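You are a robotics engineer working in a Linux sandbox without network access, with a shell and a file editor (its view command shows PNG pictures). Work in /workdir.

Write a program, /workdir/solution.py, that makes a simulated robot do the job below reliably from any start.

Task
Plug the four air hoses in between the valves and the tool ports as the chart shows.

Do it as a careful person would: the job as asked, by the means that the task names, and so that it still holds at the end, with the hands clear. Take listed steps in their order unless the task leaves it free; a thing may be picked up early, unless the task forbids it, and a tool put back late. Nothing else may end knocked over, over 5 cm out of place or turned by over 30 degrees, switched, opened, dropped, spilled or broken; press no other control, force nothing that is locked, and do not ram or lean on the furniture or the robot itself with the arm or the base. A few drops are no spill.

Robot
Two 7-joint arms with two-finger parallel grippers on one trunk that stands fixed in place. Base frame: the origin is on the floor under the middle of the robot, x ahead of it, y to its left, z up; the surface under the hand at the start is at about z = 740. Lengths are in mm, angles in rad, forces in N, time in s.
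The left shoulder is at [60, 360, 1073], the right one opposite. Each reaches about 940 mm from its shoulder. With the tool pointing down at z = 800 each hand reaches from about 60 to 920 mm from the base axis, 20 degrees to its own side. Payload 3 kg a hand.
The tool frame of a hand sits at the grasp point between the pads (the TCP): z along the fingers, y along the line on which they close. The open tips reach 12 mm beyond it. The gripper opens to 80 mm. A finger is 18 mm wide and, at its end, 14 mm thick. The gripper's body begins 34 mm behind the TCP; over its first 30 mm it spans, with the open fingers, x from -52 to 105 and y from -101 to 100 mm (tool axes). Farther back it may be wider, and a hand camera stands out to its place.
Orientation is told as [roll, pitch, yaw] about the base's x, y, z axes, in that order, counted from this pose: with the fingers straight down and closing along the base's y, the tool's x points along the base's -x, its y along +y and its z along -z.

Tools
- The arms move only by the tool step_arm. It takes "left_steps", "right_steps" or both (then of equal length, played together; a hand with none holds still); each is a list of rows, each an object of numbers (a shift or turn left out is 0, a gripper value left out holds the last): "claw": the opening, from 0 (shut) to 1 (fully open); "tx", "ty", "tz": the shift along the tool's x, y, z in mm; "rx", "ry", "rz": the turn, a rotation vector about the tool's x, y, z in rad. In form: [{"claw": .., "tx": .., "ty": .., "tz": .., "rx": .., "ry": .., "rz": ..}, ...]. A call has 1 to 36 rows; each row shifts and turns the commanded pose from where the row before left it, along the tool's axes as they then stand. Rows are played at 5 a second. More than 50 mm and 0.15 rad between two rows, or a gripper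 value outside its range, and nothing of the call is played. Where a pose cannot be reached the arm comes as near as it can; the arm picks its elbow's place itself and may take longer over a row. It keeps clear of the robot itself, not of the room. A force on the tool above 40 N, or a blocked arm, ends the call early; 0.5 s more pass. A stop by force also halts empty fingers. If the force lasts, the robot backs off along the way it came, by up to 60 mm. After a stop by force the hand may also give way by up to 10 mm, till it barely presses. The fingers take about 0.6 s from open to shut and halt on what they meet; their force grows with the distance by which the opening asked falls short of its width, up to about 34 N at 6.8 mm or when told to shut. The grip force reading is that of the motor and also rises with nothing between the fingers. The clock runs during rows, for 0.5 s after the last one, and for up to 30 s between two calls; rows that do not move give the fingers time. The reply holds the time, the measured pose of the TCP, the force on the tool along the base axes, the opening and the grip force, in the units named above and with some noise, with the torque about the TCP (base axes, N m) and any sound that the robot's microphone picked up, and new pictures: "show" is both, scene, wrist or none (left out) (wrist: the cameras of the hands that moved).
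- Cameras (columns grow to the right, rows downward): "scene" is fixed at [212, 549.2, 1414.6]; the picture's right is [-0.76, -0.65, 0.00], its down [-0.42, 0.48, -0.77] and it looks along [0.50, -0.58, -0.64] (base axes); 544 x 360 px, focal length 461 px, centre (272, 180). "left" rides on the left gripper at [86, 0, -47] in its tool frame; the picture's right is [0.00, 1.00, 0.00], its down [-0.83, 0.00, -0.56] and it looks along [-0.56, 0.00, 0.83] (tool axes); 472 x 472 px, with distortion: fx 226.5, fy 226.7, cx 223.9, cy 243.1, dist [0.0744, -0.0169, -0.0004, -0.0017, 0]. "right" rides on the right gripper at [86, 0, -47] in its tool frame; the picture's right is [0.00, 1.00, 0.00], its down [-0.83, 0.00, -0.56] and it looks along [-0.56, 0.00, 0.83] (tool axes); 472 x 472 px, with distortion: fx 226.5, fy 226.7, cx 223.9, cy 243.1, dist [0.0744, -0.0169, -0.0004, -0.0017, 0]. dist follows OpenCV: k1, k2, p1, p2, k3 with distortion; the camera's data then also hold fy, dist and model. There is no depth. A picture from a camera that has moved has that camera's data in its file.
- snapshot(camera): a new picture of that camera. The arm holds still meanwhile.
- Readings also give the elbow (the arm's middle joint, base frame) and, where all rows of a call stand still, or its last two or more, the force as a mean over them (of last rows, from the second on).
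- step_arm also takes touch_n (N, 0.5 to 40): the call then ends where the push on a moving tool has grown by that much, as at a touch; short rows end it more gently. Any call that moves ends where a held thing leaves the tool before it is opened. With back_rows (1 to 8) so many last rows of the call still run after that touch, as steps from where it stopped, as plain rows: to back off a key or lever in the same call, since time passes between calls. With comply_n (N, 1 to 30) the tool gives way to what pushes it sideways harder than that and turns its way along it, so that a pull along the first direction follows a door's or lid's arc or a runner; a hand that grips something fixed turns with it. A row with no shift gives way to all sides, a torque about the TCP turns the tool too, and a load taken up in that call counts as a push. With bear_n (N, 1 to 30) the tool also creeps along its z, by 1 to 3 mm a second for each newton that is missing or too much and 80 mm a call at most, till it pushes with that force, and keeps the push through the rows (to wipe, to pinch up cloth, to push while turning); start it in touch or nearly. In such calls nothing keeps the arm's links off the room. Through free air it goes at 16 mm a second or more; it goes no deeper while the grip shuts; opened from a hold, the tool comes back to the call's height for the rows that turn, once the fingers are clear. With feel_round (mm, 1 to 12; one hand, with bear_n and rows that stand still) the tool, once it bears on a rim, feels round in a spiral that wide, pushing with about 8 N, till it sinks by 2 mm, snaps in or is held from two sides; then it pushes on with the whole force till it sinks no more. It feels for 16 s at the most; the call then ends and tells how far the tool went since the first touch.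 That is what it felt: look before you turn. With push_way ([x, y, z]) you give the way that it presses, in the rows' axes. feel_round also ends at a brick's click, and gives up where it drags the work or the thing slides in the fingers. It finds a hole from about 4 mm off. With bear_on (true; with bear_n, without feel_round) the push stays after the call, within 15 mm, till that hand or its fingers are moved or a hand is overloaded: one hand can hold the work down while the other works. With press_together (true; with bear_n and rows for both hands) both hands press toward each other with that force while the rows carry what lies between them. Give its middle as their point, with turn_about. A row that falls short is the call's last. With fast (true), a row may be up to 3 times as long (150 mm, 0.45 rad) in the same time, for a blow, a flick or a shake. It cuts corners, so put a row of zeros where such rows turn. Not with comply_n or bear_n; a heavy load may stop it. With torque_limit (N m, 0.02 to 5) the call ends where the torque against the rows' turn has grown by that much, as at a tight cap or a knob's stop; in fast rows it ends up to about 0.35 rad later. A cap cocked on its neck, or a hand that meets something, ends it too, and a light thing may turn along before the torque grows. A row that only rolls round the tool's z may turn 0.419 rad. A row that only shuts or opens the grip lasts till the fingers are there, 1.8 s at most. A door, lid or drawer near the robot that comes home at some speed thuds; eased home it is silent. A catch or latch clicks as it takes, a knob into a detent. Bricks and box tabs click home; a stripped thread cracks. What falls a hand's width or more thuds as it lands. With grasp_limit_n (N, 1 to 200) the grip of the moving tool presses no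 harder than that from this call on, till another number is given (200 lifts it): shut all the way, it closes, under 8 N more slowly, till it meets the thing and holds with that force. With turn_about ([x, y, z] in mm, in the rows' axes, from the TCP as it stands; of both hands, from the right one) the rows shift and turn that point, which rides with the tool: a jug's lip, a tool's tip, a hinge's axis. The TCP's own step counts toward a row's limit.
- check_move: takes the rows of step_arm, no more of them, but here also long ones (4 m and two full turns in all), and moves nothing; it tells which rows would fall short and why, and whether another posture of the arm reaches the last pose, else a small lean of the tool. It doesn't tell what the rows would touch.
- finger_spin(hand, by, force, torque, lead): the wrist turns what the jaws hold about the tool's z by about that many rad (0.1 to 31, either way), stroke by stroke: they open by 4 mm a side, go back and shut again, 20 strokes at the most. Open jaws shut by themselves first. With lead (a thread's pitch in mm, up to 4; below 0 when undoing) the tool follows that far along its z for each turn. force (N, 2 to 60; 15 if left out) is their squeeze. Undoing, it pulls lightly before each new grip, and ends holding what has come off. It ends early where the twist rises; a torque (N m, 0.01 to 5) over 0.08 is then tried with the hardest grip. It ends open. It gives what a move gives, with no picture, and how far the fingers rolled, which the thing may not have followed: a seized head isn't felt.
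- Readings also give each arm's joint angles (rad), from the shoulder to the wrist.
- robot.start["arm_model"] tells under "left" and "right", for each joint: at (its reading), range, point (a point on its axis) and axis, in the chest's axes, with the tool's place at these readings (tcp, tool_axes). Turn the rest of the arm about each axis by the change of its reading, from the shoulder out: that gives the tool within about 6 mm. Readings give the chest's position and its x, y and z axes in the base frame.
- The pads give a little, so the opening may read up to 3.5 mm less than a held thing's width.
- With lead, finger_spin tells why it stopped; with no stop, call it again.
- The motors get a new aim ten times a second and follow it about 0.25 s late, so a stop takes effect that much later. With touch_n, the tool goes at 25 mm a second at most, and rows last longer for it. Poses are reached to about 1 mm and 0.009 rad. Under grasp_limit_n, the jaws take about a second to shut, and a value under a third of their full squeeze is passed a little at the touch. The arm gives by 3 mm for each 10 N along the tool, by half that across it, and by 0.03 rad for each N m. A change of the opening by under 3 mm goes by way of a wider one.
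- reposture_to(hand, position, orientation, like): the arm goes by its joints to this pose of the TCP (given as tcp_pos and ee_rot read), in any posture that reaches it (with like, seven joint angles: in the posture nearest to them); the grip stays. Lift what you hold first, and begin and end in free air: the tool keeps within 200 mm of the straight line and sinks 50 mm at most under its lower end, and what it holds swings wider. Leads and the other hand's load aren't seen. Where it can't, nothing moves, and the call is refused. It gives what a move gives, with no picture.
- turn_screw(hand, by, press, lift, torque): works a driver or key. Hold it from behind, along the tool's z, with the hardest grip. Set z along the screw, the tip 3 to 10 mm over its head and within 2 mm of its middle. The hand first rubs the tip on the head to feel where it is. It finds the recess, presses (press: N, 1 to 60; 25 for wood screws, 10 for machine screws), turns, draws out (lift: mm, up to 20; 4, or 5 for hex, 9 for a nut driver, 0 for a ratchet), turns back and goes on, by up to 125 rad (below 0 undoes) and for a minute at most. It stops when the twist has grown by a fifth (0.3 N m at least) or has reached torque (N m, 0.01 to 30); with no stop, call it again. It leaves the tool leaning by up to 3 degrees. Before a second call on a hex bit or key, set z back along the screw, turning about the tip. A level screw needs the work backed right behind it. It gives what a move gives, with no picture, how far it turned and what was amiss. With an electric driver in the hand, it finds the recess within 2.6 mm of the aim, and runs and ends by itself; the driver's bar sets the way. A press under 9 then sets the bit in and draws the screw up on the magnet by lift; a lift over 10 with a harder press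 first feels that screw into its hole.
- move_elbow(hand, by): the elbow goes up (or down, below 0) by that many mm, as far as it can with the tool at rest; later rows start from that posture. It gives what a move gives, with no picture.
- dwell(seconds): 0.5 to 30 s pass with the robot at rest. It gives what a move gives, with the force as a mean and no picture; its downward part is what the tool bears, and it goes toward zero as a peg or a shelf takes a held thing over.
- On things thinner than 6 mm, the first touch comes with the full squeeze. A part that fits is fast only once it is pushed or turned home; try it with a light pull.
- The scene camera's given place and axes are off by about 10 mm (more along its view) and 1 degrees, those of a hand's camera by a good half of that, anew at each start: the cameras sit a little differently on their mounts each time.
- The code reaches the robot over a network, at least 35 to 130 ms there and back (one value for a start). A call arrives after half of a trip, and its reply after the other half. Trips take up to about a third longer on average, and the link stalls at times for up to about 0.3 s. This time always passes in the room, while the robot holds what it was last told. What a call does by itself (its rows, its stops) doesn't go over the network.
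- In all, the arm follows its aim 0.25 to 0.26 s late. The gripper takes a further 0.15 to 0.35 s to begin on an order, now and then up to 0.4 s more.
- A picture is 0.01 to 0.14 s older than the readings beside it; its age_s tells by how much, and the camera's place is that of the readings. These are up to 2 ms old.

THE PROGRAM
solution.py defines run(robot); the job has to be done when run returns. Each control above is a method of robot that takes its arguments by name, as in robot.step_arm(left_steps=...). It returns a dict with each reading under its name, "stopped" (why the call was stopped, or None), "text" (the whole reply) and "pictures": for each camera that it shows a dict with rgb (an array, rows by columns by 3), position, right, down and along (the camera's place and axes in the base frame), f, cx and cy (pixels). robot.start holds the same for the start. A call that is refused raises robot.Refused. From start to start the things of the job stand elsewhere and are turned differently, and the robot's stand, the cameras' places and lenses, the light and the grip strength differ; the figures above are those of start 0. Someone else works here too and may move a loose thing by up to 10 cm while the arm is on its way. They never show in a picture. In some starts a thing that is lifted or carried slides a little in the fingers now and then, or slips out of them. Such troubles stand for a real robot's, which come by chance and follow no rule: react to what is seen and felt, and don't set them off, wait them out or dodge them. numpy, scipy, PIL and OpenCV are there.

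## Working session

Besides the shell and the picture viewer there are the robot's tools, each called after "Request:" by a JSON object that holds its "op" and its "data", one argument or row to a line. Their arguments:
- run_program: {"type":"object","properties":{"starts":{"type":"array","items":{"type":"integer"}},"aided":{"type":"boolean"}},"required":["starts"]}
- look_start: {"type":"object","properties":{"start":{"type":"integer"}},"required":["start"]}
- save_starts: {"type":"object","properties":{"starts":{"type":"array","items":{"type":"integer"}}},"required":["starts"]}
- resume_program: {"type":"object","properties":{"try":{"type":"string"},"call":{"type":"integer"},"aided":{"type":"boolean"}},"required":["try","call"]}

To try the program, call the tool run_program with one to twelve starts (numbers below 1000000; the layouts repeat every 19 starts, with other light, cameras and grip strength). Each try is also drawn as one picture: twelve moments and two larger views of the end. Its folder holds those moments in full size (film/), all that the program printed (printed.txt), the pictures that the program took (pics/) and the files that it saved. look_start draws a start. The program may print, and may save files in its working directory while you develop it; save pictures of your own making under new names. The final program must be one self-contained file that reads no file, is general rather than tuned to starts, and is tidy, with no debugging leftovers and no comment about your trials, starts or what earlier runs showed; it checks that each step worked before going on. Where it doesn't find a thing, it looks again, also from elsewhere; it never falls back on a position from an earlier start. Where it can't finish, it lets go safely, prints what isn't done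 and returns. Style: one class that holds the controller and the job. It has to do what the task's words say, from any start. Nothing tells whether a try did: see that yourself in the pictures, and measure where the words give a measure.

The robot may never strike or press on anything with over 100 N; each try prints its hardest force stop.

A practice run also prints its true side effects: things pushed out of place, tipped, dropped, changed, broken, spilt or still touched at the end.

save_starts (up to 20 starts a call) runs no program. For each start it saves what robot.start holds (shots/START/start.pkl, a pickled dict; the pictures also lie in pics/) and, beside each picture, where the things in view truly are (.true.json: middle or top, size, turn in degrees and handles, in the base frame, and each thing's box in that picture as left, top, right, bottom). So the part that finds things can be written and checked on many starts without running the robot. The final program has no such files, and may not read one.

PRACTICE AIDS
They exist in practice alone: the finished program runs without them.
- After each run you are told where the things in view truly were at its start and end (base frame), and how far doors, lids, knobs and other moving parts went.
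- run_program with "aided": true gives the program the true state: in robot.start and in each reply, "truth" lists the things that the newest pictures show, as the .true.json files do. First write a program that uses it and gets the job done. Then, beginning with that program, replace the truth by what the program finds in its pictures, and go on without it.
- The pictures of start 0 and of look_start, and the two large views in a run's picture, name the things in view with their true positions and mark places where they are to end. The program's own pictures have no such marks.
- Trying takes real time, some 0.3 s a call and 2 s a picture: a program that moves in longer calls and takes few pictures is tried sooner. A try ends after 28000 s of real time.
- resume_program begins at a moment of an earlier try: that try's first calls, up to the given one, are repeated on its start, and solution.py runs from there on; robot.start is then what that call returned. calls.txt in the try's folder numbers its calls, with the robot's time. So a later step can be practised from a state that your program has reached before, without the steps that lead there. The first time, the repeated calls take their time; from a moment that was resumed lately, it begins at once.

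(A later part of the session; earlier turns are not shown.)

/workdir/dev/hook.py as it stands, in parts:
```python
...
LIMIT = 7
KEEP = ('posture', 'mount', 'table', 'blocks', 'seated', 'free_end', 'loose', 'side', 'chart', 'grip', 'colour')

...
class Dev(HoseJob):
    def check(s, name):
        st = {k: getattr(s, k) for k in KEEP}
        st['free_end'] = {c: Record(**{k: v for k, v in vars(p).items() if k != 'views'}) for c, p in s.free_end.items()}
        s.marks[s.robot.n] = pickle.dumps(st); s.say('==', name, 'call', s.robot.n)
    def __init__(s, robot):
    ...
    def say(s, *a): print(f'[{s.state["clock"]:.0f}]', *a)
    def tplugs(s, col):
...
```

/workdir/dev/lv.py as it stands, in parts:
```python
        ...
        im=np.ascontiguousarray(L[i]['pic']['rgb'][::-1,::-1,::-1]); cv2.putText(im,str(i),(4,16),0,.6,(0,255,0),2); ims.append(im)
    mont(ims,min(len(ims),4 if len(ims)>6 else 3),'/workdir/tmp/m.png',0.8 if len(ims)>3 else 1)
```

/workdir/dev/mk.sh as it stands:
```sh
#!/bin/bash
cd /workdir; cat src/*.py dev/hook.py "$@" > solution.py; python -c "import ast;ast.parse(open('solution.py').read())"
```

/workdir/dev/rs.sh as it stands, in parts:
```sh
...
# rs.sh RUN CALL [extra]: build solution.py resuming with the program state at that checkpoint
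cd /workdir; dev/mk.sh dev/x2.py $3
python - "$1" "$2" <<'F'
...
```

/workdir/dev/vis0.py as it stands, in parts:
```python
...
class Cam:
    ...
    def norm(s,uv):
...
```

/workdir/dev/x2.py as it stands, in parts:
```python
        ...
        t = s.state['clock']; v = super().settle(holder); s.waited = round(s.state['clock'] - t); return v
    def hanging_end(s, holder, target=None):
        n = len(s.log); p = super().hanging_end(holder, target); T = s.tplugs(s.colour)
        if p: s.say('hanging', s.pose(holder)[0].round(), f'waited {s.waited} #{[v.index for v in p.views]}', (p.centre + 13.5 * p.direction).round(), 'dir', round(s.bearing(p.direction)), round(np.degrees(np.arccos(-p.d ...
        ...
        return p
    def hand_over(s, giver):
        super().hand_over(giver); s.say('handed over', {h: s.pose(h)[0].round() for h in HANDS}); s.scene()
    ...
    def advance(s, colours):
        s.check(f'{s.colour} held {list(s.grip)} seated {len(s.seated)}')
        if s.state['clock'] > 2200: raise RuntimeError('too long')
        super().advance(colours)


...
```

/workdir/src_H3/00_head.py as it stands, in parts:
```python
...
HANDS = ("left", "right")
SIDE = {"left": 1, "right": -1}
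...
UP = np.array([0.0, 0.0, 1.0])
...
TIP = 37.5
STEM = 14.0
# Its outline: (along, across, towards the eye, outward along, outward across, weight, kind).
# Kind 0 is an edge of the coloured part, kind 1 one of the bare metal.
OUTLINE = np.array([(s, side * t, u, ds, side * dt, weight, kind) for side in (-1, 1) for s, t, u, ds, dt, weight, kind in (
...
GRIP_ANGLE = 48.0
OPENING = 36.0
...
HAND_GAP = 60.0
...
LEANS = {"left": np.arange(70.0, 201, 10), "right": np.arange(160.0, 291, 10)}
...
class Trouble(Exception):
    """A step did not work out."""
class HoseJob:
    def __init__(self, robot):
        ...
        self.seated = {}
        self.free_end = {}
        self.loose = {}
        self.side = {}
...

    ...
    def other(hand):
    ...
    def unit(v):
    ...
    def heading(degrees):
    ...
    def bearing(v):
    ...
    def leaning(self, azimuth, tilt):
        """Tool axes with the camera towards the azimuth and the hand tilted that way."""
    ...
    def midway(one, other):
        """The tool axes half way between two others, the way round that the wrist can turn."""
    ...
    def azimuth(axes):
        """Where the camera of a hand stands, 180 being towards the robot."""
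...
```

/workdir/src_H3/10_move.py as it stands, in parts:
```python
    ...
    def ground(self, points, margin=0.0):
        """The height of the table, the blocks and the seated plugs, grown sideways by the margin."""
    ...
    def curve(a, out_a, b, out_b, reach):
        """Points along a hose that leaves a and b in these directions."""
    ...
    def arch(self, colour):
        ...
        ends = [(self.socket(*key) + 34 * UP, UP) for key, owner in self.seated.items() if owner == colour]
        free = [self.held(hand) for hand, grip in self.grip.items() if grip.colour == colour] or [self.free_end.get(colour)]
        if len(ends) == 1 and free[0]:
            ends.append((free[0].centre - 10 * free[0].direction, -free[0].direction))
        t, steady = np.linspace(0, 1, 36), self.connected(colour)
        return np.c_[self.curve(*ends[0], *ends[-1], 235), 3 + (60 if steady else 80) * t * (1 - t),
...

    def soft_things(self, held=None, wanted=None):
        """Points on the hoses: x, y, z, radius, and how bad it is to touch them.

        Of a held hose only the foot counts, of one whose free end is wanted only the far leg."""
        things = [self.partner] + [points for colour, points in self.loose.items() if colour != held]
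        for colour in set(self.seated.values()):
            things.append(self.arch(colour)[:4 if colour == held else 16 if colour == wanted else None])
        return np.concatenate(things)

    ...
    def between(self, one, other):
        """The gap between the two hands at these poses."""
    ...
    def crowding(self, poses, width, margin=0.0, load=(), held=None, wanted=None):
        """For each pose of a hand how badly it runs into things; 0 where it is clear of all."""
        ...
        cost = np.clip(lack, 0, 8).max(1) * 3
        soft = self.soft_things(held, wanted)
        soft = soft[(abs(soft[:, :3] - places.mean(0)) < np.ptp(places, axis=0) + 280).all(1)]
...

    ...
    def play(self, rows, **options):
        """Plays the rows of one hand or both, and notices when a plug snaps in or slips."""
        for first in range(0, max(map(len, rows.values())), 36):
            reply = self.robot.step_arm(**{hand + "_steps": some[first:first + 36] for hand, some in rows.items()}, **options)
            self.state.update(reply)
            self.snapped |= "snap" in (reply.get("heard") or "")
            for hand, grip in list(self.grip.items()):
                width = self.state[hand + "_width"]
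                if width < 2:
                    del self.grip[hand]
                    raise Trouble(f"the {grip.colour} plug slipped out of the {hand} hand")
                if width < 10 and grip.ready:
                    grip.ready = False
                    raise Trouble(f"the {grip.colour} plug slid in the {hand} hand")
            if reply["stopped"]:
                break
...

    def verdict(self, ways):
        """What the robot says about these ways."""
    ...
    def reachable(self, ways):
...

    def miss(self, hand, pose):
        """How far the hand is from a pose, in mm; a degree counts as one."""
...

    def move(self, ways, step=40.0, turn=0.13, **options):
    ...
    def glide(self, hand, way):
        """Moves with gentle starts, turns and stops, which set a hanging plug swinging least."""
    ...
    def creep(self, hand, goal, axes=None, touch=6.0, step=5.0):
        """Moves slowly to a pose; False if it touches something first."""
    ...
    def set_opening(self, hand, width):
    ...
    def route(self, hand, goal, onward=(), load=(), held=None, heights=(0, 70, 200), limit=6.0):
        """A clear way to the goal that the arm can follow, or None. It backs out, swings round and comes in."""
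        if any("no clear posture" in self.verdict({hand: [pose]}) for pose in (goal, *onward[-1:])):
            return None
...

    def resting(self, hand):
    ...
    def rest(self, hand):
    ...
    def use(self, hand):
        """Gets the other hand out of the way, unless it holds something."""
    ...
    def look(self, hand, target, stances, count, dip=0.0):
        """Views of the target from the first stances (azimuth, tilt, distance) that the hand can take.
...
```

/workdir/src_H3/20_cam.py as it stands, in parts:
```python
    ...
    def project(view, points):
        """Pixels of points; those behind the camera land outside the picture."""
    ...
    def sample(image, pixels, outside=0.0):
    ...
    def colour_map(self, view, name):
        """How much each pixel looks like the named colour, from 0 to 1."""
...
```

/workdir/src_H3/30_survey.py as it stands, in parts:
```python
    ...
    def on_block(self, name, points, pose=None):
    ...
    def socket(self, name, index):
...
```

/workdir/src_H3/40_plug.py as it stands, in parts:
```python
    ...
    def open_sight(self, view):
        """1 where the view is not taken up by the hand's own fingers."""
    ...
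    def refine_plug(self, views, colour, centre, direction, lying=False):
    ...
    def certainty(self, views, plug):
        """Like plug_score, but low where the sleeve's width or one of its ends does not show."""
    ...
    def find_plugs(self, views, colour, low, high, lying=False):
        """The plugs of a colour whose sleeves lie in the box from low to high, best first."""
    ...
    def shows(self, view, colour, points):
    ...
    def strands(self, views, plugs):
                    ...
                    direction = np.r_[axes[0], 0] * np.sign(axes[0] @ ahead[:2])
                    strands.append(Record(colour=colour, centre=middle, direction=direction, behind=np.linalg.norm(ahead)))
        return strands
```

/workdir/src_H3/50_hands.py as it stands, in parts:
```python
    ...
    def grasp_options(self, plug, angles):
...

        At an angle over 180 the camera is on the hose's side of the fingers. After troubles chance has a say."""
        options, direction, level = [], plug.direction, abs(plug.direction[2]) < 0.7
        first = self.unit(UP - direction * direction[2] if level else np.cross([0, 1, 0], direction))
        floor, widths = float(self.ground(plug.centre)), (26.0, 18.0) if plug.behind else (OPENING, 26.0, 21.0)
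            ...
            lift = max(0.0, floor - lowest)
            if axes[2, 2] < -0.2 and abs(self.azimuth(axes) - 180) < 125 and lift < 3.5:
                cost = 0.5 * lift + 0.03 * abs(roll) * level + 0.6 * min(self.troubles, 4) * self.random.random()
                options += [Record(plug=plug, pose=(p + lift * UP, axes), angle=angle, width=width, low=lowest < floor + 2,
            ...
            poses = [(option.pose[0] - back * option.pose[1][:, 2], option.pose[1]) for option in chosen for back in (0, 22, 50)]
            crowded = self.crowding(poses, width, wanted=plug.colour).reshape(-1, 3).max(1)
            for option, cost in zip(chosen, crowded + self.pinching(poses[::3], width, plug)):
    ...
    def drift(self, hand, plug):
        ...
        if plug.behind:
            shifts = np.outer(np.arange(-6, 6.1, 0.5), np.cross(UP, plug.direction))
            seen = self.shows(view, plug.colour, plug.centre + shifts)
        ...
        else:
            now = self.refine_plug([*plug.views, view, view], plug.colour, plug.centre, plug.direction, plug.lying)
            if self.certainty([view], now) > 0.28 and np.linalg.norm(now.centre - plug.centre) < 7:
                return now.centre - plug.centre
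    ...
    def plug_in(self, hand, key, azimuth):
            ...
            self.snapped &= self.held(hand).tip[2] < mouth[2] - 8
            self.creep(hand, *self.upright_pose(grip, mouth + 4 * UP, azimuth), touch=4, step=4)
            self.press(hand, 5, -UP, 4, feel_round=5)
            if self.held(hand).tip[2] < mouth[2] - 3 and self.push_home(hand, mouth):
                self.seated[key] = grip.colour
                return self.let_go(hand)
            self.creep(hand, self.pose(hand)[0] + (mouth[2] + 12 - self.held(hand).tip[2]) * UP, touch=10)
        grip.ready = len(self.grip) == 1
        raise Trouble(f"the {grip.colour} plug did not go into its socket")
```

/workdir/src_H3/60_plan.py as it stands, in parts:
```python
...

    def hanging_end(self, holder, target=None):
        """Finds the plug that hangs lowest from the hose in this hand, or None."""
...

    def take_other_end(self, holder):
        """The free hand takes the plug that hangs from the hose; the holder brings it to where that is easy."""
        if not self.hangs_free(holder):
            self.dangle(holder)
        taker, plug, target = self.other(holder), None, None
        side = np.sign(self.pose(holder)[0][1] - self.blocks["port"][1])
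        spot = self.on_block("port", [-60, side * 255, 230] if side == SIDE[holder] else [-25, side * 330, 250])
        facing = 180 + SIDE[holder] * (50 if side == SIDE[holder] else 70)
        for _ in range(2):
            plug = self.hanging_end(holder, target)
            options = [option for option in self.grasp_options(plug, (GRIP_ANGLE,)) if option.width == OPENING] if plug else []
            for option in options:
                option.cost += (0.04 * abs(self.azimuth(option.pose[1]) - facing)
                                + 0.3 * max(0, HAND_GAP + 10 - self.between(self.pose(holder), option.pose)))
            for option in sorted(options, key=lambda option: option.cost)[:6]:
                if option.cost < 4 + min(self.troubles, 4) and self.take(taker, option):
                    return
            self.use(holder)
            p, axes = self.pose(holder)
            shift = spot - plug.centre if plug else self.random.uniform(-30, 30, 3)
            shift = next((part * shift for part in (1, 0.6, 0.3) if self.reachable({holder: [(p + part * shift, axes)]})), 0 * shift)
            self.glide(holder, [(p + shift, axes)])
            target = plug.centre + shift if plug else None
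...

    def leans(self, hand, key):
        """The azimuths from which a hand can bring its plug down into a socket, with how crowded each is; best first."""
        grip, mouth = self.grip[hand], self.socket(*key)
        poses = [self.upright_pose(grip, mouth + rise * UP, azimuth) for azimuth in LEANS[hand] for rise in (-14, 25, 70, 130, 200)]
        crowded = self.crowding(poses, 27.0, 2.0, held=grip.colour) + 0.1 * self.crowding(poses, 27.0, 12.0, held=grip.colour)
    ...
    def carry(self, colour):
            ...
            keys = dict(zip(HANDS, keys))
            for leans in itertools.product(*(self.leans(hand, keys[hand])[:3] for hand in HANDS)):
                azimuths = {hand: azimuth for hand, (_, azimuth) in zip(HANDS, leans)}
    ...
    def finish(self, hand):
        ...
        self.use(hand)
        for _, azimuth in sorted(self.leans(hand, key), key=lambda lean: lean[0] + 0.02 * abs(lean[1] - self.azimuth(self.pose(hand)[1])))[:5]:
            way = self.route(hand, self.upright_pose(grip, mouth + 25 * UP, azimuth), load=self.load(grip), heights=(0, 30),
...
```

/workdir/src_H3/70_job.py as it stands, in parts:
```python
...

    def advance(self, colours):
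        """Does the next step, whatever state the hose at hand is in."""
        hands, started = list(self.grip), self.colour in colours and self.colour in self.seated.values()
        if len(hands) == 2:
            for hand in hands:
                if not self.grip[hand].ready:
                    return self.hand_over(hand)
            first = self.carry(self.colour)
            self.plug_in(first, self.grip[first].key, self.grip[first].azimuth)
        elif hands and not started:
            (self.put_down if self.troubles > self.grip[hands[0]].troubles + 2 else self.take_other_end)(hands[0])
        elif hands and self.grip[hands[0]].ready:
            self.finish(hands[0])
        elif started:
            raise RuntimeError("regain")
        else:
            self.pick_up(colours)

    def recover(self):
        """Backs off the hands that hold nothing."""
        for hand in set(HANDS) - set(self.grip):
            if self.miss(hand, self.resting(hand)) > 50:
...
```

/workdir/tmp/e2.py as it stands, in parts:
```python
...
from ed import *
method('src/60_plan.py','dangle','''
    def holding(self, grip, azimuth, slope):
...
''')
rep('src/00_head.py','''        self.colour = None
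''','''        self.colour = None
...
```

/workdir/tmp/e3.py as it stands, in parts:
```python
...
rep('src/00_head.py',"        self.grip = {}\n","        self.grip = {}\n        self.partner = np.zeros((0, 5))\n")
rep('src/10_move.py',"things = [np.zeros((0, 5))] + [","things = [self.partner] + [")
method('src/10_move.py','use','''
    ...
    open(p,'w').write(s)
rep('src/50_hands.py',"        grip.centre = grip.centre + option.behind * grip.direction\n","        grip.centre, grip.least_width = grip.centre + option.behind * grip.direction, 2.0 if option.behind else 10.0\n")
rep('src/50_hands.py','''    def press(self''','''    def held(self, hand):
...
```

```bash
cd /workdir
cat > src/65_regain.py <<'F'
    # ------------------------------------------------------------------ a free end that has dropped

    def trace(self, views, colour, foot):
        """Points every 10 mm along the hose that rises from a seated plug, and how well each shows."""
        maps = [cv2.GaussianBlur(self.colour_map(view, colour) * self.open_sight(view) + 0.4 * (1 - self.open_sight(view)), (0, 0), 0.8)
                for view in views]
        paths, ahead, total = np.r_[foot, 1.0][None, None], UP[None], np.zeros(1)
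        for _ in range(int(HOSE / 10)):
            turned = self.unit(ahead[:, None] + self.random.normal(0, 0.17, (len(paths), 30, 3)))
            ends = paths[:, -1, None, :3] + 10 * turned
            seen = np.sort([self.sample(image, self.project(view, ends), 0.3) for image, view in zip(maps, views)], 0)
            seen = (seen.mean(0) + seen[len(views) // 4]) / 2
            scores = (total[:, None] + seen - 2 * (1 - (turned * ahead[:, None]).sum(2)) - (ends[..., 2] < self.ground(ends) - 2)).ravel()
            ends, turned, order = np.dstack([ends, seen]).reshape(-1, 4), turned.reshape(-1, 3), np.argsort(-scores)
            cells = np.round(np.c_[ends[:, :3] / 2, turned * 6])[order]
            best = order[np.sort(np.unique(cells, axis=0, return_index=True)[1])[:400]]
            paths, ahead, total = np.concatenate([paths[best // 30], ends[best, None]], 1), turned[best], scores[best]
        return paths[0, :, :3], paths[0, :, 3]

    def offering(self, holder, grip, foot, key):
        """How a hand best holds up a hose that rises from foot, so that the other can take the plug and bring it to its socket."""
        taker, plans, run = self.other(holder), [], HOSE - grip.behind
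        ready, mouth = self.usual_grip(grip.colour), self.socket(*key)
        lean_cost, lean = self.leans(taker, ready, key)[0]
        for turn, slope, roll in itertools.product(range(-60, 61, 20), (70, 95), (0, 30)):
            away = self.bearing(mouth - foot) + turn
            axes = self.holding(grip, away, slope)
            outward = np.sign((self.resting(holder)[0] - foot) @ self.heading(away - 90))
            pose = (foot + run * (0.4 * self.heading(away) + 0.76 * UP),
                    Rotation.from_rotvec(np.radians(roll * outward) * self.heading(away)).as_matrix() @ axes)
            if abs(self.azimuth(pose[1]) - 180) < 115:
                spot = pose[0] + grip.behind * (0.45 * self.heading(away) - (1.25 - slope / 150) * UP)
                takes = [(spot, self.leaning(azimuth, 55)) for azimuth in LEANS[taker][::2]]
                costs = self.crowding(takes, OPENING, 10.0, held=grip.colour) + 0.01 * abs(LEANS[taker][::2] - lean) + [
                    0.1 * max(0, HAND_GAP + 30 - self.between(pose, take)) for take in takes]
                cost = lean_cost + costs.min() + self.crowding([pose], 6.0, held=grip.colour)[0] + 0.005 * np.linalg.norm(spot - mouth)
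                plans.append(Record(cost=cost + self.random.random() * min(self.troubles, 4) / 2, pose=pose, spot=spot,
                                    facing=LEANS[taker][::2][costs.argmin()]))
        return next((plan for plan in sorted(plans, key=lambda plan: plan.cost)[:8] if self.possible(holder, plan.pose)), None)

    def regain(self):
        """With one end seated and the other dropped: one hand lifts the hose, and the other takes the plug that then hangs."""
        colour = self.colour
        done, key = sorted(self.chart[colour].items(), key=lambda key: key not in self.seated)
        foot, views = self.socket(*done) + 34 * UP, []
        self.loose[colour] = np.array([[*(foot + rise * UP), 130, 0.1] for rise in (0, 50, 100)])
        for hand, turns in itertools.product(HANDS, ((70, 55, 85), (10, 25, 0))):
            views += self.look(hand, foot + 40 * UP, [(180 - SIDE[hand] * turn, tilt, distance) for distance in (380, 430)
                                                      for turn in turns for tilt in (15, 25, 5)], 1, dip=8)
        if len(views) < 3:
            raise Trouble(f"the {colour} hose cannot be looked at")
        path, seen = self.trace(views, colour, foot)
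        self.loose[colour], self.partner = np.c_[path, np.tile([3.0, 0.15], (len(path), 1))], np.zeros((0, 5))
        strands = [Record(colour=colour, centre=path[i], direction=self.unit(path[i + 2] - path[i - 2]), behind=HOSE - 10.0 * i,
                          lying=path[i, 2] < self.ground(path[i]) + 15) for i in range(23, 32, 2) if seen[i - 2:i + 3].mean() > 0.35]
        choices = []
        for holder, angle in itertools.product(HANDS, (60, 90, 270, 300)):
            options = sorted((option for strand in strands for option in self.grasp_options(strand, (angle,))[:6]), key=lambda option: option.cost)
            option = next((option for option in options[:10] if self.possible(holder, option.pose)), None)
            plan = option and self.offering(holder, Record(colour=colour, angle=angle, behind=option.plug.behind), foot, key)
            if plan:
                choices.append((option.cost + plan.cost, holder, option, plan))
        for _, holder, option, plan in sorted(choices, key=lambda choice: choice[0]):
            if self.take(holder, option):
                p, axes = self.pose(holder)
                middle = np.r_[(p + plan.pose[0])[:2] / 2, max(p[2], plan.pose[0][2] - 30)]
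                self.move({holder: [(middle, self.midway(axes, plan.pose[1])), plan.pose]}, step=5, turn=0.06, touch_n=12)
                if self.take_hanging(holder, self.hanging_end(holder, plan.spot, plan.facing), plan.facing):
                    return
                break
        raise Trouble(f"the dropped end of the {colour} hose could not be taken")

F
cat > tmp/e1.py <<'F'
import sys; sys.path.insert(0,'/workdir/tmp')
from ed import *
rep('src/00_head.py','STEM = 14.0\n','STEM = 14.0\nHOSE = 470.0\n')
rep('src/00_head.py','        self.free_end = {}\n','')
rep('src/00_head.py','''        free = [self.held(hand) for hand, grip in self.grip.items() if grip.colour == colour] or [self.free_end.get(colour)]
        if len(ends) == 1 and free[0]:
            ends.append((free[0].centre - 10 * free[0].direction, -free[0].direction))
''','''        ends += [(plug.centre - 10 * plug.direction, -plug.direction) for plug in map(self.held, self.grip) if plug.colour == colour]
''')
rep('src/00_head.py','''    def soft_things(self, held=None, wanted=None):
        """Points on the hoses: x, y, z, radius, and how bad it is to touch them.

        Of a held hose only the foot counts, of one whose free end is wanted only the far leg."""
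''','''    def soft_things(self, held=None):
        """Points on the hoses: x, y, z, radius, and how bad it is to touch them. Of a held hose only the foot counts."""
''')
rep('src/00_head.py',"[:4 if colour == held else 16 if colour == wanted else None]","[:4 if colour == held or colour in self.loose else None]")
rep('src/00_head.py',"held=None, wanted=None):\n        \"\"\"For each","held=None):\n        \"\"\"For each")
rep('src/00_head.py',"self.soft_things(held, wanted)","self.soft_things(held)")
rep('src/50_hands.py',", wanted=plug.colour)",")")
rep('src/10_move.py','''            for hand, grip in list(self.grip.items()):
                width = self.state[hand + "_width"]
                if width < 2:
                    del self.grip[hand]
                    raise Trouble(f"the {grip.colour} plug slipped out of the {hand} hand")
                if width < 10 and grip.ready:
                    grip.ready = False
                    raise Trouble(f"the {grip.colour} plug slid in the {hand} hand")
''','''            for hand, grip in list(self.grip.items()):
                width = self.state[hand + "_width"]
                if width < (10 if grip.ready else 2):
                    grip.ready = False
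                    if width < 2:
                        del self.grip[hand]
                    if hand in rows or "bear_n" not in options:
                        raise Trouble(f"the {grip.colour} plug slipped in the {hand} hand")
''')
rep('src/10_move.py','''        """Plays the rows of one hand or both, and notices when a plug snaps in or slips."""''','''        """Plays the rows of one hand or both, and notices when a plug snaps in or slips.

        A slip is a trouble at once, unless the other hand is pressing its own plug in."""''')
rep('src/10_move.py','''    def miss(self''','''    def possible(self, hand, pose):
        """Whether any posture of the arm has its hand there."""
        return "no clear posture" not in self.verdict({hand: [pose]})

    def miss(self''')
rep('src/10_move.py','''        if any("no clear posture" in self.verdict({hand: [pose]}) for pose in (goal, *onward[-1:])):''','''        if not all(self.possible(hand, pose) for pose in (goal, *onward[-1:])):''')
rep('src/40_plug.py',"direction=direction, behind=np.linalg.norm(ahead)))","direction=direction, behind=np.linalg.norm(ahead), lying=True))")
rep('src/50_hands.py',"plug.direction, abs(plug.direction[2]) < 0.7\n        first = self.unit(UP - direction * direction[2] if level else np.cross([0, 1, 0], direction))",
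 "plug.direction, plug.lying\n        first = self.unit(UP - direction * direction[2] if abs(direction[2]) < 0.9 else np.cross([0, 1, 0], direction))")
rep('src/50_hands.py',"if axes[2, 2] < -0.2 and","if axes[2, 2] < 0.05 and")
rep('src/50_hands.py',"cost = 0.5 * lift + 0.03 * abs(roll) * level +","cost = 0.5 * lift + 0.03 * abs(roll) * level + 4 * max(0, axes[2, 2] + 0.35) +")
rep('src/50_hands.py',"np.outer(np.arange(-6, 6.1, 0.5), np.cross(UP, plug.direction))","np.outer(np.arange(-8, 8.1, 0.5), self.pose(hand)[1][:, 1])")
rep('src/50_hands.py',"""            self.creep(hand, *self.upright_pose(grip, mouth + 4 * UP, azimuth), touch=4, step=4)
            self.press(hand, 5, -UP, 4, feel_round=5)
            if self.held(hand).tip[2] < mouth[2] - 3 and self.push_home(hand, mouth):
""","""            self.creep(hand, *self.upright_pose(grip, mouth + 4 * UP, azimuth), touch=4, step=4)
            try:
                self.press(hand, 5, -UP, 4, feel_round=5)
                home = self.held(hand).tip[2] < mouth[2] - 3 and self.push_home(hand, mouth)
            except Trouble:
                self.grip.pop(hand, None)
                self.set_opening(hand, 27.0)
                if not 12 < self.set_opening(hand, 0) < 19.5:
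                    raise
                self.grip[hand], grip.ready, self.snapped = grip, True, False
                home = self.push_home(hand, mouth)
            if home:
""")
method('src/60_plan.py','hanging_end','''
    def hanging_end(self, holder, target, facing):
        """Finds the plug that hangs near the target from the hose in this hand, or None."""
        taker, held = self.other(holder), self.held(holder)
        self.loose[held.colour] = np.array([[*(target + rise * UP), 90, 0.1] for rise in range(-30, 200, 30)])
        views = [self.settle(holder)]
        for turns, tilts in (((35, 50, 20), (35, 50, 65)), ((-15, -30, 0), (35, 50, 65)), ((10, 25, -5), (65, 50)), ((45, -30), (60, 25))):
            views += self.look(taker, target, [(facing + SIDE[taker] * turn, tilt, distance) for distance in (300, 350)
                                               for turn in turns for tilt in tilts], 1, dip=20)
            plugs = []
            for plug in self.find_plugs(views, held.colour, target - [140, 140, 130], target + [140, 140, 130]) if len(views) > 2 else ():
                clear = [view for view in views if self.certainty([view], plug) > 0.42]
                if len(clear) > 1 and plug.direction[2] < -0.3 and self.ground(plug.centre, 5) < plug.centre[2] < held.centre[2] - 50:
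                    plugs.append(self.refine_plug(clear, held.colour, plug.centre, plug.direction))
            if plugs:
                plug = min(plugs, key=lambda plug: plug.centre[2] - 300 * plug.score)
                out = held.direction if held.colour in self.seated.values() else -held.direction
                hose = self.curve(plug.centre - 10 * plug.direction, -plug.direction, held.centre, out, 0.6 * np.linalg.norm(plug.centre - held.centre))
                self.loose[held.colour] = np.concatenate([*map(self.plug_points, plugs), np.c_[hose, np.tile([3.0, 0.15], (len(hose), 1))]])
                return plug
        return None

    def take_hanging(self, holder, plug, facing):
        """The free hand takes a hanging plug, from about that azimuth; False if it cannot."""
        options = [option for option in self.grasp_options(plug, (GRIP_ANGLE,)) if option.width == OPENING] if plug else []
        for option in options:
            option.cost += (0.04 * abs(self.azimuth(option.pose[1]) - facing)
                            + 0.3 * max(0, HAND_GAP + 10 - self.between(self.pose(holder), option.pose)))
        return any(option.cost < 4 + min(self.troubles, 4) and self.take(self.other(holder), option)
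                   for option in sorted(options, key=lambda option: option.cost)[:6])
''')
method('src/60_plan.py','take_other_end','''
    def take_other_end(self, holder):
        """The free hand takes the plug that hangs from the hose; the holder brings it to where that is easy."""
        if not self.hangs_free(holder):
            self.dangle(holder)
        (p, axes), held = self.pose(holder), self.held(holder)
        side = np.sign(p[1] - self.blocks["port"][1])
        spot = self.on_block("port", [-60, side * 255, 230] if side == SIDE[holder] else [-25, side * 330, 250])
        facing = 180 + SIDE[holder] * (50 if side == SIDE[holder] else 70)
        target = held.centre - 90 * self.unit(held.direction * [1, 1, 0] + 0.3 * self.heading(self.azimuth(axes))) - 180 * UP
        for _ in range(2):
            plug = self.hanging_end(holder, target, facing)
            if self.take_hanging(holder, plug, facing):
                return
            self.use(holder)
            p, axes = self.pose(holder)
            shift = spot - plug.centre if plug else self.random.uniform(-30, 30, 3) + 40 * UP
            shift = next((part * shift for part in (1, 0.6, 0.3) if self.reachable({holder: [(p + part * shift, axes)]})), 0 * shift)
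            self.glide(holder, [(p + shift, axes)])
            target = plug.centre + shift if plug else target + shift - 70 * UP
        raise Trouble(f"the other end of the {self.colour} hose could not be taken")
''')
rep('src/60_plan.py','''    def leans(self, hand, key):
        """The azimuths from which a hand can bring its plug down into a socket, with how crowded each is; best first."""
        grip, mouth = self.grip[hand], self.socket(*key)
''','''    def leans(self, hand, grip, key):
        """The azimuths from which a hand can bring a plug down into a socket, with how crowded each is; best first."""
        mouth = self.socket(*key)
''')
rep('src/60_plan.py','self.leans(hand, keys[hand])','self.leans(hand, self.grip[hand], keys[hand])')
rep('src/60_plan.py','sorted(self.leans(hand, key),','sorted(self.leans(hand, grip, key),')
method('src/70_job.py','advance','''
    def advance(self, colours):
        """Does the next step, whatever state the hose at hand is in."""
        hands, loosely = list(self.grip), [hand for hand, grip in self.grip.items() if not grip.ready]
        if self.colour in colours and self.colour in self.seated.values():
            if loosely:
                self.let_go(loosely[0], OPENING)
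            elif hands:
                self.finish(hands[0])
            else:
                self.regain()
        elif not hands:
            self.pick_up(colours)
        elif len(hands) == 1:
            (self.put_down if self.troubles > self.grip[hands[0]].troubles + 2 else self.take_other_end)(hands[0])
        elif loosely:
            self.hand_over(loosely[0])
        else:
            first = self.carry(self.colour)
            self.plug_in(first, self.grip[first].key, self.grip[first].azimuth)
''')
rep('dev/hook.py',"'free_end', ","")
rep('dev/hook.py',"        st['free_end'] = {c: Record(**{k: v for k, v in vars(p).items() if k != 'views'}) for c, p in s.free_end.items()}\n","")
rep('dev/x2.py',"def hanging_end(s, holder, target=None):\n        n = len(s.log); p = super().hanging_end(holder, target);","def hanging_end(s, holder, target, facing):\n        n = len(s.log); p = super().hanging_end(holder, target, facing);")
rep('dev/x2.py',"    def hand_over(s, giver):","""    def trace(s, views, colour, foot):
        P, seen = super().trace(views, colour, foot); s.say('trace', [v.index for v in views], P[[15, 26, 36, -1]].round().tolist(), ''.join(str(min(9, int(x * 10))) for x in seen), [(t[0], t[2]) for t in s.tplugs(colour) if np.linalg.norm(t[0] - foot) > 30]); return P, seen
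    def offering(s, holder, grip, foot, key):
        p = super().offering(holder, grip, foot, key)
        if p: s.say('  offer', holder, grip.angle, grip.behind, p.pose[0].round(), 'az', round(s.azimuth(p.pose[1])), 'spot', p.spot.round(), p.facing, 'cost', round(p.cost, 1))
        return p
    def hand_over(s, giver):""")
F
python tmp/e1.py && python dev/lint.py
cat > dev/x3.py <<'F'

LIMIT = 12
_fin, _pi = Dev.finish, Dev.plug_in
DROPPED = set()
def drop(s, hand):
    DROPPED.add(s.colour); s.say('DROP', hand, s.held(hand).tip.round()); del s.grip[hand]
    s.play({hand: [{'claw': 0.4}] + [{}] * 8}); s.count = getattr(s, 'count', 0) - 1
    raise Trouble('dropped on purpose')
def fin(s, hand):
    if s.colour not in DROPPED and (len(s.seated) // 2 + MODE(s)) % 2 == 0: drop(s, hand)
    _fin(s, hand)
def pi(s, hand, key, az):
    if s.colour not in DROPPED and len(s.seated) % 2: drop(s, hand)
    _pi(s, hand, key, az)
MODE = lambda s: int(s.robot.start['left_tcp_pos'][0] * 10) % 2
Dev.finish, Dev.plug_in = fin, pi
F
dev/mk.sh dev/x2.py dev/x3.py; sed -i 's/> 2200: raise/> 2600: raise/' dev/x2.py; python dev/lv.py 018_start4 | head -24 | tr '\n' ';' | cut -c1-700
```

```text
0 look/find_free_end right 337.6 ;1 look/find_free_end right 340.5 ;2 look/find_free_end right 343.4 ;3 take/take right 352.3 ;4 look/find_free_end right 360.3 ;5 look/find_free_end right 363.2 ;6 look/find_free_end right 366.1 ;7 take/take right 372.6 ;8 look/find_free_end right 380.4 ;9 look/find_free_end right 383.4 ;10 look/find_free_end right 386.3 ;11 look/find_free_end right 393.3 ;12 look/find_free_end right 396.2 ;13 look/find_free_end right 399.1 ;14 take/take left 414.1 ;15 look/find_free_end right 430.2 ;16 look/find_free_end right 433.7 ;17 take/take right 438.1 ;18 look/find_free_end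 right 442.4 ;19 look/find_free_end right 445.3 ;20 look/find_free_end right 448.2 ;21 look/findTraceback (most recent call last):
  File "/workdir/tmp/e1.py", line 5, in <module>
    rep('src/00_head.py','''        free = [self.held(hand) for hand, grip in self.grip.items() if grip.colour == colour] or [self.free_end.get(colour)]
    ~~~^^^^^^^^^^^^^^^^^^^^^^^^^^^^^^^^^^^^^^^^^^^^^^^^^^^^^^^^^^^^^^^^^^^^^^^^^^^^^^^^^^^^^^^^^^^^^^^^^^^^^^^^^^^^^^^^^^^^^^^^^^^^^^^^^^^^^^^^^^^^^^^^^
            if len(ends) == 1 and free[0]:
            ^^^^^^^^^^^^^^^^^^^^^^^^^^^^^^
                ends.append((free[0].centre - 10 * free[0].direction, -free[0].direction))
                ^^^^^^^^^^^^^^^^^^^^^^^^^^^^^^^^^^^^^^^^^^^^^^^^^^^^^^^^^^^^^^^^^^^^^^^^^^
    ''','''        ends += [(plug.centre - 10 * plug.direction, -plug.direction) for plug in map(self.held, self.grip) if plug.colour == colour]
    ^^^^^^^^^^^^^^^^^^^^^^^^^^^^^^^^^^^^^^^^^^^^^^^^^^^^^^^^^^^^^^^^^^^^^^^^^^^^^^^^^^^^^^^^^^^^^^^^^^^^^^^^^^^^^^^^^^^^^^^^^^^^^^^^^^^^^^^^^^^^
    ''')
    ^^^^
  File "/workdir/tmp/ed.py", line 2, in rep
    p='/workdir/'+p; s=open(p).read(); assert s.count(old)==1,(p,old,s.count(old)); open(p,'w').write(s.replace(old,new))
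                                              ^^^^^^^^^^^^^^^
AssertionError: ('/workdir/src/00_head.py', '        free = [self.held(hand) for hand, grip in self.grip.items() if grip.colour == colour] or [self.free_end.get(colour)]\n        if len(ends) == 1 and free[0]:\n            ends.append((free[0].centre - 10 * free[0].direction, -free[0].direction))\n', 0)
```

```bash
cd /workdir && ls . src dev tmp && wc -l src/* && cat tmp/e1.py && cat tmp/ed.py
```

```text
.:
dev
pics
runs
shots
solution.py
src
src_H1
src_H2
src_H3
src_S
start0
tmp

dev:
base.py
e1.py
e2.py
e3.py
e4.py
e5.py
e6.py
e7.py
e8.py
e9.py
hook.py
ik.py
lint.py
lv.py
mk.sh
mont.py
o.sh
off.py
rs.sh
vis0.py
x1.py
x2.py
x3.py
x4.py

src:
00_head.py
10_move.py
20_cam.py
30_survey.py
40_plug.py
50_hands.py
55_table.py
60_plan.py
65_regain.py
70_job.py

tmp:
70_job_S.py
a.png
b.png
cal0.pkl
cal012.pkl
e1.py
e2.py
e3.py
ed.py
h.png
m.png
m0.png
m1.png
m2.png
m3.png
main.py
scene_a.png
scene_b.png
t.py
t1.py
t10.py
t11.py
t2.py
t3.py
t4.py
t5.py
t6.py
t7.py
t9.py
v1.py
v2.py
v3.py
  123 src/00_head.py
  270 src/10_move.py
   73 src/20_cam.py
  233 src/30_survey.py
  150 src/40_plug.py
  128 src/50_hands.py
   63 src/55_table.py
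  186 src/60_plan.py
   72 src/65_regain.py
   48 src/70_job.py
 1346 total
import sys; sys.path.insert(0,'/workdir/tmp')
from ed import *
rep('src/00_head.py','STEM = 14.0\n','STEM = 14.0\nHOSE = 470.0\n')
rep('src/00_head.py','        self.free_end = {}\n','')
rep('src/00_head.py','''        free = [self.held(hand) for hand, grip in self.grip.items() if grip.colour == colour] or [self.free_end.get(colour)]
        if len(ends) == 1 and free[0]:
            ends.append((free[0].centre - 10 * free[0].direction, -free[0].direction))
''','''        ends += [(plug.centre - 10 * plug.direction, -plug.direction) for plug in map(self.held, self.grip) if plug.colour == colour]
''')
rep('src/00_head.py','''    def soft_things(self, held=None, wanted=None):
        """Points on the hoses: x, y, z, radius, and how bad it is to touch them.

        Of a held hose only the foot counts, of one whose free end is wanted only the far leg."""
''','''    def soft_things(self, held=None):
        """Points on the hoses: x, y, z, radius, and how bad it is to touch them. Of a held hose only the foot counts."""
''')
rep('src/00_head.py',"[:4 if colour == held else 16 if colour == wanted else None]","[:4 if colour == held or colour in self.loose else None]")
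rep('src/00_head.py',"held=None, wanted=None):\n        \"\"\"For each","held=None):\n        \"\"\"For each")
rep('src/00_head.py',"self.soft_things(held, wanted)","self.soft_things(held)")
rep('src/50_hands.py',", wanted=plug.colour)",")")
rep('src/10_move.py','''            for hand, grip in list(self.grip.items()):
                width = self.state[hand + "_width"]
                if width < 2:
                    del self.grip[hand]
                    raise Trouble(f"the {grip.colour} plug slipped out of the {hand} hand")
                if width < 10 and grip.ready:
                    grip.ready = False
                    raise Trouble(f"the {grip.colour} plug slid in the {hand} hand")
''','''            for hand, grip in list(self.grip.items()):
                width = self.state[hand + "_width"]
                if width < (10 if grip.ready else 2):
                    grip.ready = False
                    if width < 2:
                        del self.grip[hand]
                    if hand in rows or "bear_n" not in options:
                        raise Trouble(f"the {grip.colour} plug slipped in the {hand} hand")
''')
rep('src/10_move.py','''        """Plays the rows of one hand or both, and notices when a plug snaps in or slips."""''','''        """Plays the rows of one hand or both, and notices when a plug snaps in or slips.

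        A slip is a trouble at once, unless the other hand is pressing its own plug in."""''')
rep('src/10_move.py','''    def miss(self''','''    def possible(self, hand, pose):
        """Whether any posture of the arm has its hand there."""
        return "no clear posture" not in self.verdict({hand: [pose]})

    def miss(self''')
rep('src/10_move.py','''        if any("no clear posture" in self.verdict({hand: [pose]}) for pose in (goal, *onward[-1:])):''','''        if not all(self.possible(hand, pose) for pose in (goal, *onward[-1:])):''')
rep('src/40_plug.py',"direction=direction, behind=np.linalg.norm(ahead)))","direction=direction, behind=np.linalg.norm(ahead), lying=True))")
rep('src/50_hands.py',"plug.direction, abs(plug.direction[2]) < 0.7\n        first = self.unit(UP - direction * direction[2] if level else np.cross([0, 1, 0], direction))",
 "plug.direction, plug.lying\n        first = self.unit(UP - direction * direction[2] if abs(direction[2]) < 0.9 else np.cross([0, 1, 0], direction))")
rep('src/50_hands.py',"if axes[2, 2] < -0.2 and","if axes[2, 2] < 0.05 and")
rep('src/50_hands.py',"cost = 0.5 * lift + 0.03 * abs(roll) * level +","cost = 0.5 * lift + 0.03 * abs(roll) * level + 4 * max(0, axes[2, 2] + 0.35) +")
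rep('src/50_hands.py',"np.outer(np.arange(-6, 6.1, 0.5), np.cross(UP, plug.direction))","np.outer(np.arange(-8, 8.1, 0.5), self.pose(hand)[1][:, 1])")
rep('src/50_hands.py',"""            self.creep(hand, *self.upright_pose(grip, mouth + 4 * UP, azimuth), touch=4, step=4)
            self.press(hand, 5, -UP, 4, feel_round=5)
            if self.held(hand).tip[2] < mouth[2] - 3 and self.push_home(hand, mouth):
""","""            self.creep(hand, *self.upright_pose(grip, mouth + 4 * UP, azimuth), touch=4, step=4)
            try:
                self.press(hand, 5, -UP, 4, feel_round=5)
                home = self.held(hand).tip[2] < mouth[2] - 3 and self.push_home(hand, mouth)
            except Trouble:
                self.grip.pop(hand, None)
                self.set_opening(hand, 27.0)
                if not 12 < self.set_opening(hand, 0) < 19.5:
                    raise
                self.grip[hand], grip.ready, self.snapped = grip, True, False
                home = self.push_home(hand, mouth)
            if home:
""")
method('src/60_plan.py','hanging_end','''
    def hanging_end(self, holder, target, facing):
        """Finds the plug that hangs near the target from the hose in this hand, or None."""
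        taker, held = self.other(holder), self.held(holder)
        self.loose[held.colour] = np.array([[*(target + rise * UP), 90, 0.1] for rise in range(-30, 200, 30)])
        views = [self.settle(holder)]
        for turns, tilts in (((35, 50, 20), (35, 50, 65)), ((-15, -30, 0), (35, 50, 65)), ((10, 25, -5), (65, 50)), ((45, -30), (60, 25))):
            views += self.look(taker, target, [(facing + SIDE[taker] * turn, tilt, distance) for distance in (300, 350)
                                               for turn in turns for tilt in tilts], 1, dip=20)
            plugs = []
            for plug in self.find_plugs(views, held.colour, target - [140, 140, 130], target + [140, 140, 130]) if len(views) > 2 else ():
                clear = [view for view in views if self.certainty([view], plug) > 0.42]
                if len(clear) > 1 and plug.direction[2] < -0.3 and self.ground(plug.centre, 5) < plug.centre[2] < held.centre[2] - 50:
                    plugs.append(self.refine_plug(clear, held.colour, plug.centre, plug.direction))
            if plugs:
                plug = min(plugs, key=lambda plug: plug.centre[2] - 300 * plug.score)
                out = held.direction if held.colour in self.seated.values() else -held.direction
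                hose = self.curve(plug.centre - 10 * plug.direction, -plug.direction, held.centre, out, 0.6 * np.linalg.norm(plug.centre - held.centre))
                self.loose[held.colour] = np.concatenate([*map(self.plug_points, plugs), np.c_[hose, np.tile([3.0, 0.15], (len(hose), 1))]])
                return plug
        return None

    def take_hanging(self, holder, plug, facing):
        """The free hand takes a hanging plug, from about that azimuth; False if it cannot."""
        options = [option for option in self.grasp_options(plug, (GRIP_ANGLE,)) if option.width == OPENING] if plug else []
        for option in options:
            option.cost += (0.04 * abs(self.azimuth(option.pose[1]) - facing)
                            + 0.3 * max(0, HAND_GAP + 10 - self.between(self.pose(holder), option.pose)))
        return any(option.cost < 4 + min(self.troubles, 4) and self.take(self.other(holder), option)
                   for option in sorted(options, key=lambda option: option.cost)[:6])
''')
method('src/60_plan.py','take_other_end','''
    def take_other_end(self, holder):
        """The free hand takes the plug that hangs from the hose; the holder brings it to where that is easy."""
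        if not self.hangs_free(holder):
            self.dangle(holder)
        (p, axes), held = self.pose(holder), self.held(holder)
        side = np.sign(p[1] - self.blocks["port"][1])
        spot = self.on_block("port", [-60, side * 255, 230] if side == SIDE[holder] else [-25, side * 330, 250])
        facing = 180 + SIDE[holder] * (50 if side == SIDE[holder] else 70)
        target = held.centre - 90 * self.unit(held.direction * [1, 1, 0] + 0.3 * self.heading(self.azimuth(axes))) - 180 * UP
        for _ in range(2):
            plug = self.hanging_end(holder, target, facing)
            if self.take_hanging(holder, plug, facing):
                return
            self.use(holder)
            p, axes = self.pose(holder)
            shift = spot - plug.centre if plug else self.random.uniform(-30, 30, 3) + 40 * UP
            shift = next((part * shift for part in (1, 0.6, 0.3) if self.reachable({holder: [(p + part * shift, axes)]})), 0 * shift)
            self.glide(holder, [(p + shift, axes)])
            target = plug.centre + shift if plug else target + shift - 70 * UP
        raise Trouble(f"the other end of the {self.colour} hose could not be taken")
''')
rep('src/60_plan.py','''    def leans(self, hand, key):
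        """The azimuths from which a hand can bring its plug down into a socket, with how crowded each is; best first."""
        grip, mouth = self.grip[hand], self.socket(*key)
''','''    def leans(self, hand, grip, key):
        """The azimuths from which a hand can bring a plug down into a socket, with how crowded each is; best first."""
        mouth = self.socket(*key)
''')
rep('src/60_plan.py','self.leans(hand, keys[hand])','self.leans(hand, self.grip[hand], keys[hand])')
rep('src/60_plan.py','sorted(self.leans(hand, key),','sorted(self.leans(hand, grip, key),')
method('src/70_job.py','advance','''
    def advance(self, colours):
        """Does the next step, whatever state the hose at hand is in."""
        hands, loosely = list(self.grip), [hand for hand, grip in self.grip.items() if not grip.ready]
        if self.colour in colours and self.colour in self.seated.values():
            if loosely:
                self.let_go(loosely[0], OPENING)
            elif hands:
                self.finish(hands[0])
            else:
                self.regain()
        elif not hands:
            self.pick_up(colours)
        elif len(hands) == 1:
            (self.put_down if self.troubles > self.grip[hands[0]].troubles + 2 else self.take_other_end)(hands[0])
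        elif loosely:
            self.hand_over(loosely[0])
        else:
            first = self.carry(self.colour)
            self.plug_in(first, self.grip[first].key, self.grip[first].azimuth)
''')
rep('dev/hook.py',"'free_end', ","")
rep('dev/hook.py',"        st['free_end'] = {c: Record(**{k: v for k, v in vars(p).items() if k != 'views'}) for c, p in s.free_end.items()}\n","")
rep('dev/x2.py',"def hanging_end(s, holder, target=None):\n        n = len(s.log); p = super().hanging_end(holder, target);","def hanging_end(s, holder, target, facing):\n        n = len(s.log); p = super().hanging_end(holder, target, facing);")
rep('dev/x2.py',"    def hand_over(s, giver):","""    def trace(s, views, colour, foot):
        P, seen = super().trace(views, colour, foot); s.say('trace', [v.index for v in views], P[[15, 26, 36, -1]].round().tolist(), ''.join(str(min(9, int(x * 10))) for x in seen), [(t[0], t[2]) for t in s.tplugs(colour) if np.linalg.norm(t[0] - foot) > 30]); return P, seen
    def offering(s, holder, grip, foot, key):
        p = super().offering(holder, grip, foot, key)
        if p: s.say('  offer', holder, grip.angle, grip.behind, p.pose[0].round(), 'az', round(s.azimuth(p.pose[1])), 'spot', p.spot.round(), p.facing, 'cost', round(p.cost, 1))
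        return p
    def hand_over(s, giver):""")
def rep(p,old,new):
    p='/workdir/'+p; s=open(p).read(); assert s.count(old)==1,(p,old,s.count(old)); open(p,'w').write(s.replace(old,new))
def method(p,name,new):
    """replace a whole method (with decorator) by new text"""
    import re
    p='/workdir/'+p; s=open(p).read()
    m=re.search(r'(    @staticmethod\n)?    def '+name+r'\(.*?(?=^    (?:def |@|# ---)|^\S|\Z)',s,re.S|re.M); assert m,name
    open(p,'w').write(s[:m.start()]+(new.strip('\n')+'\n\n' if new else '')+s[m.end():])
```

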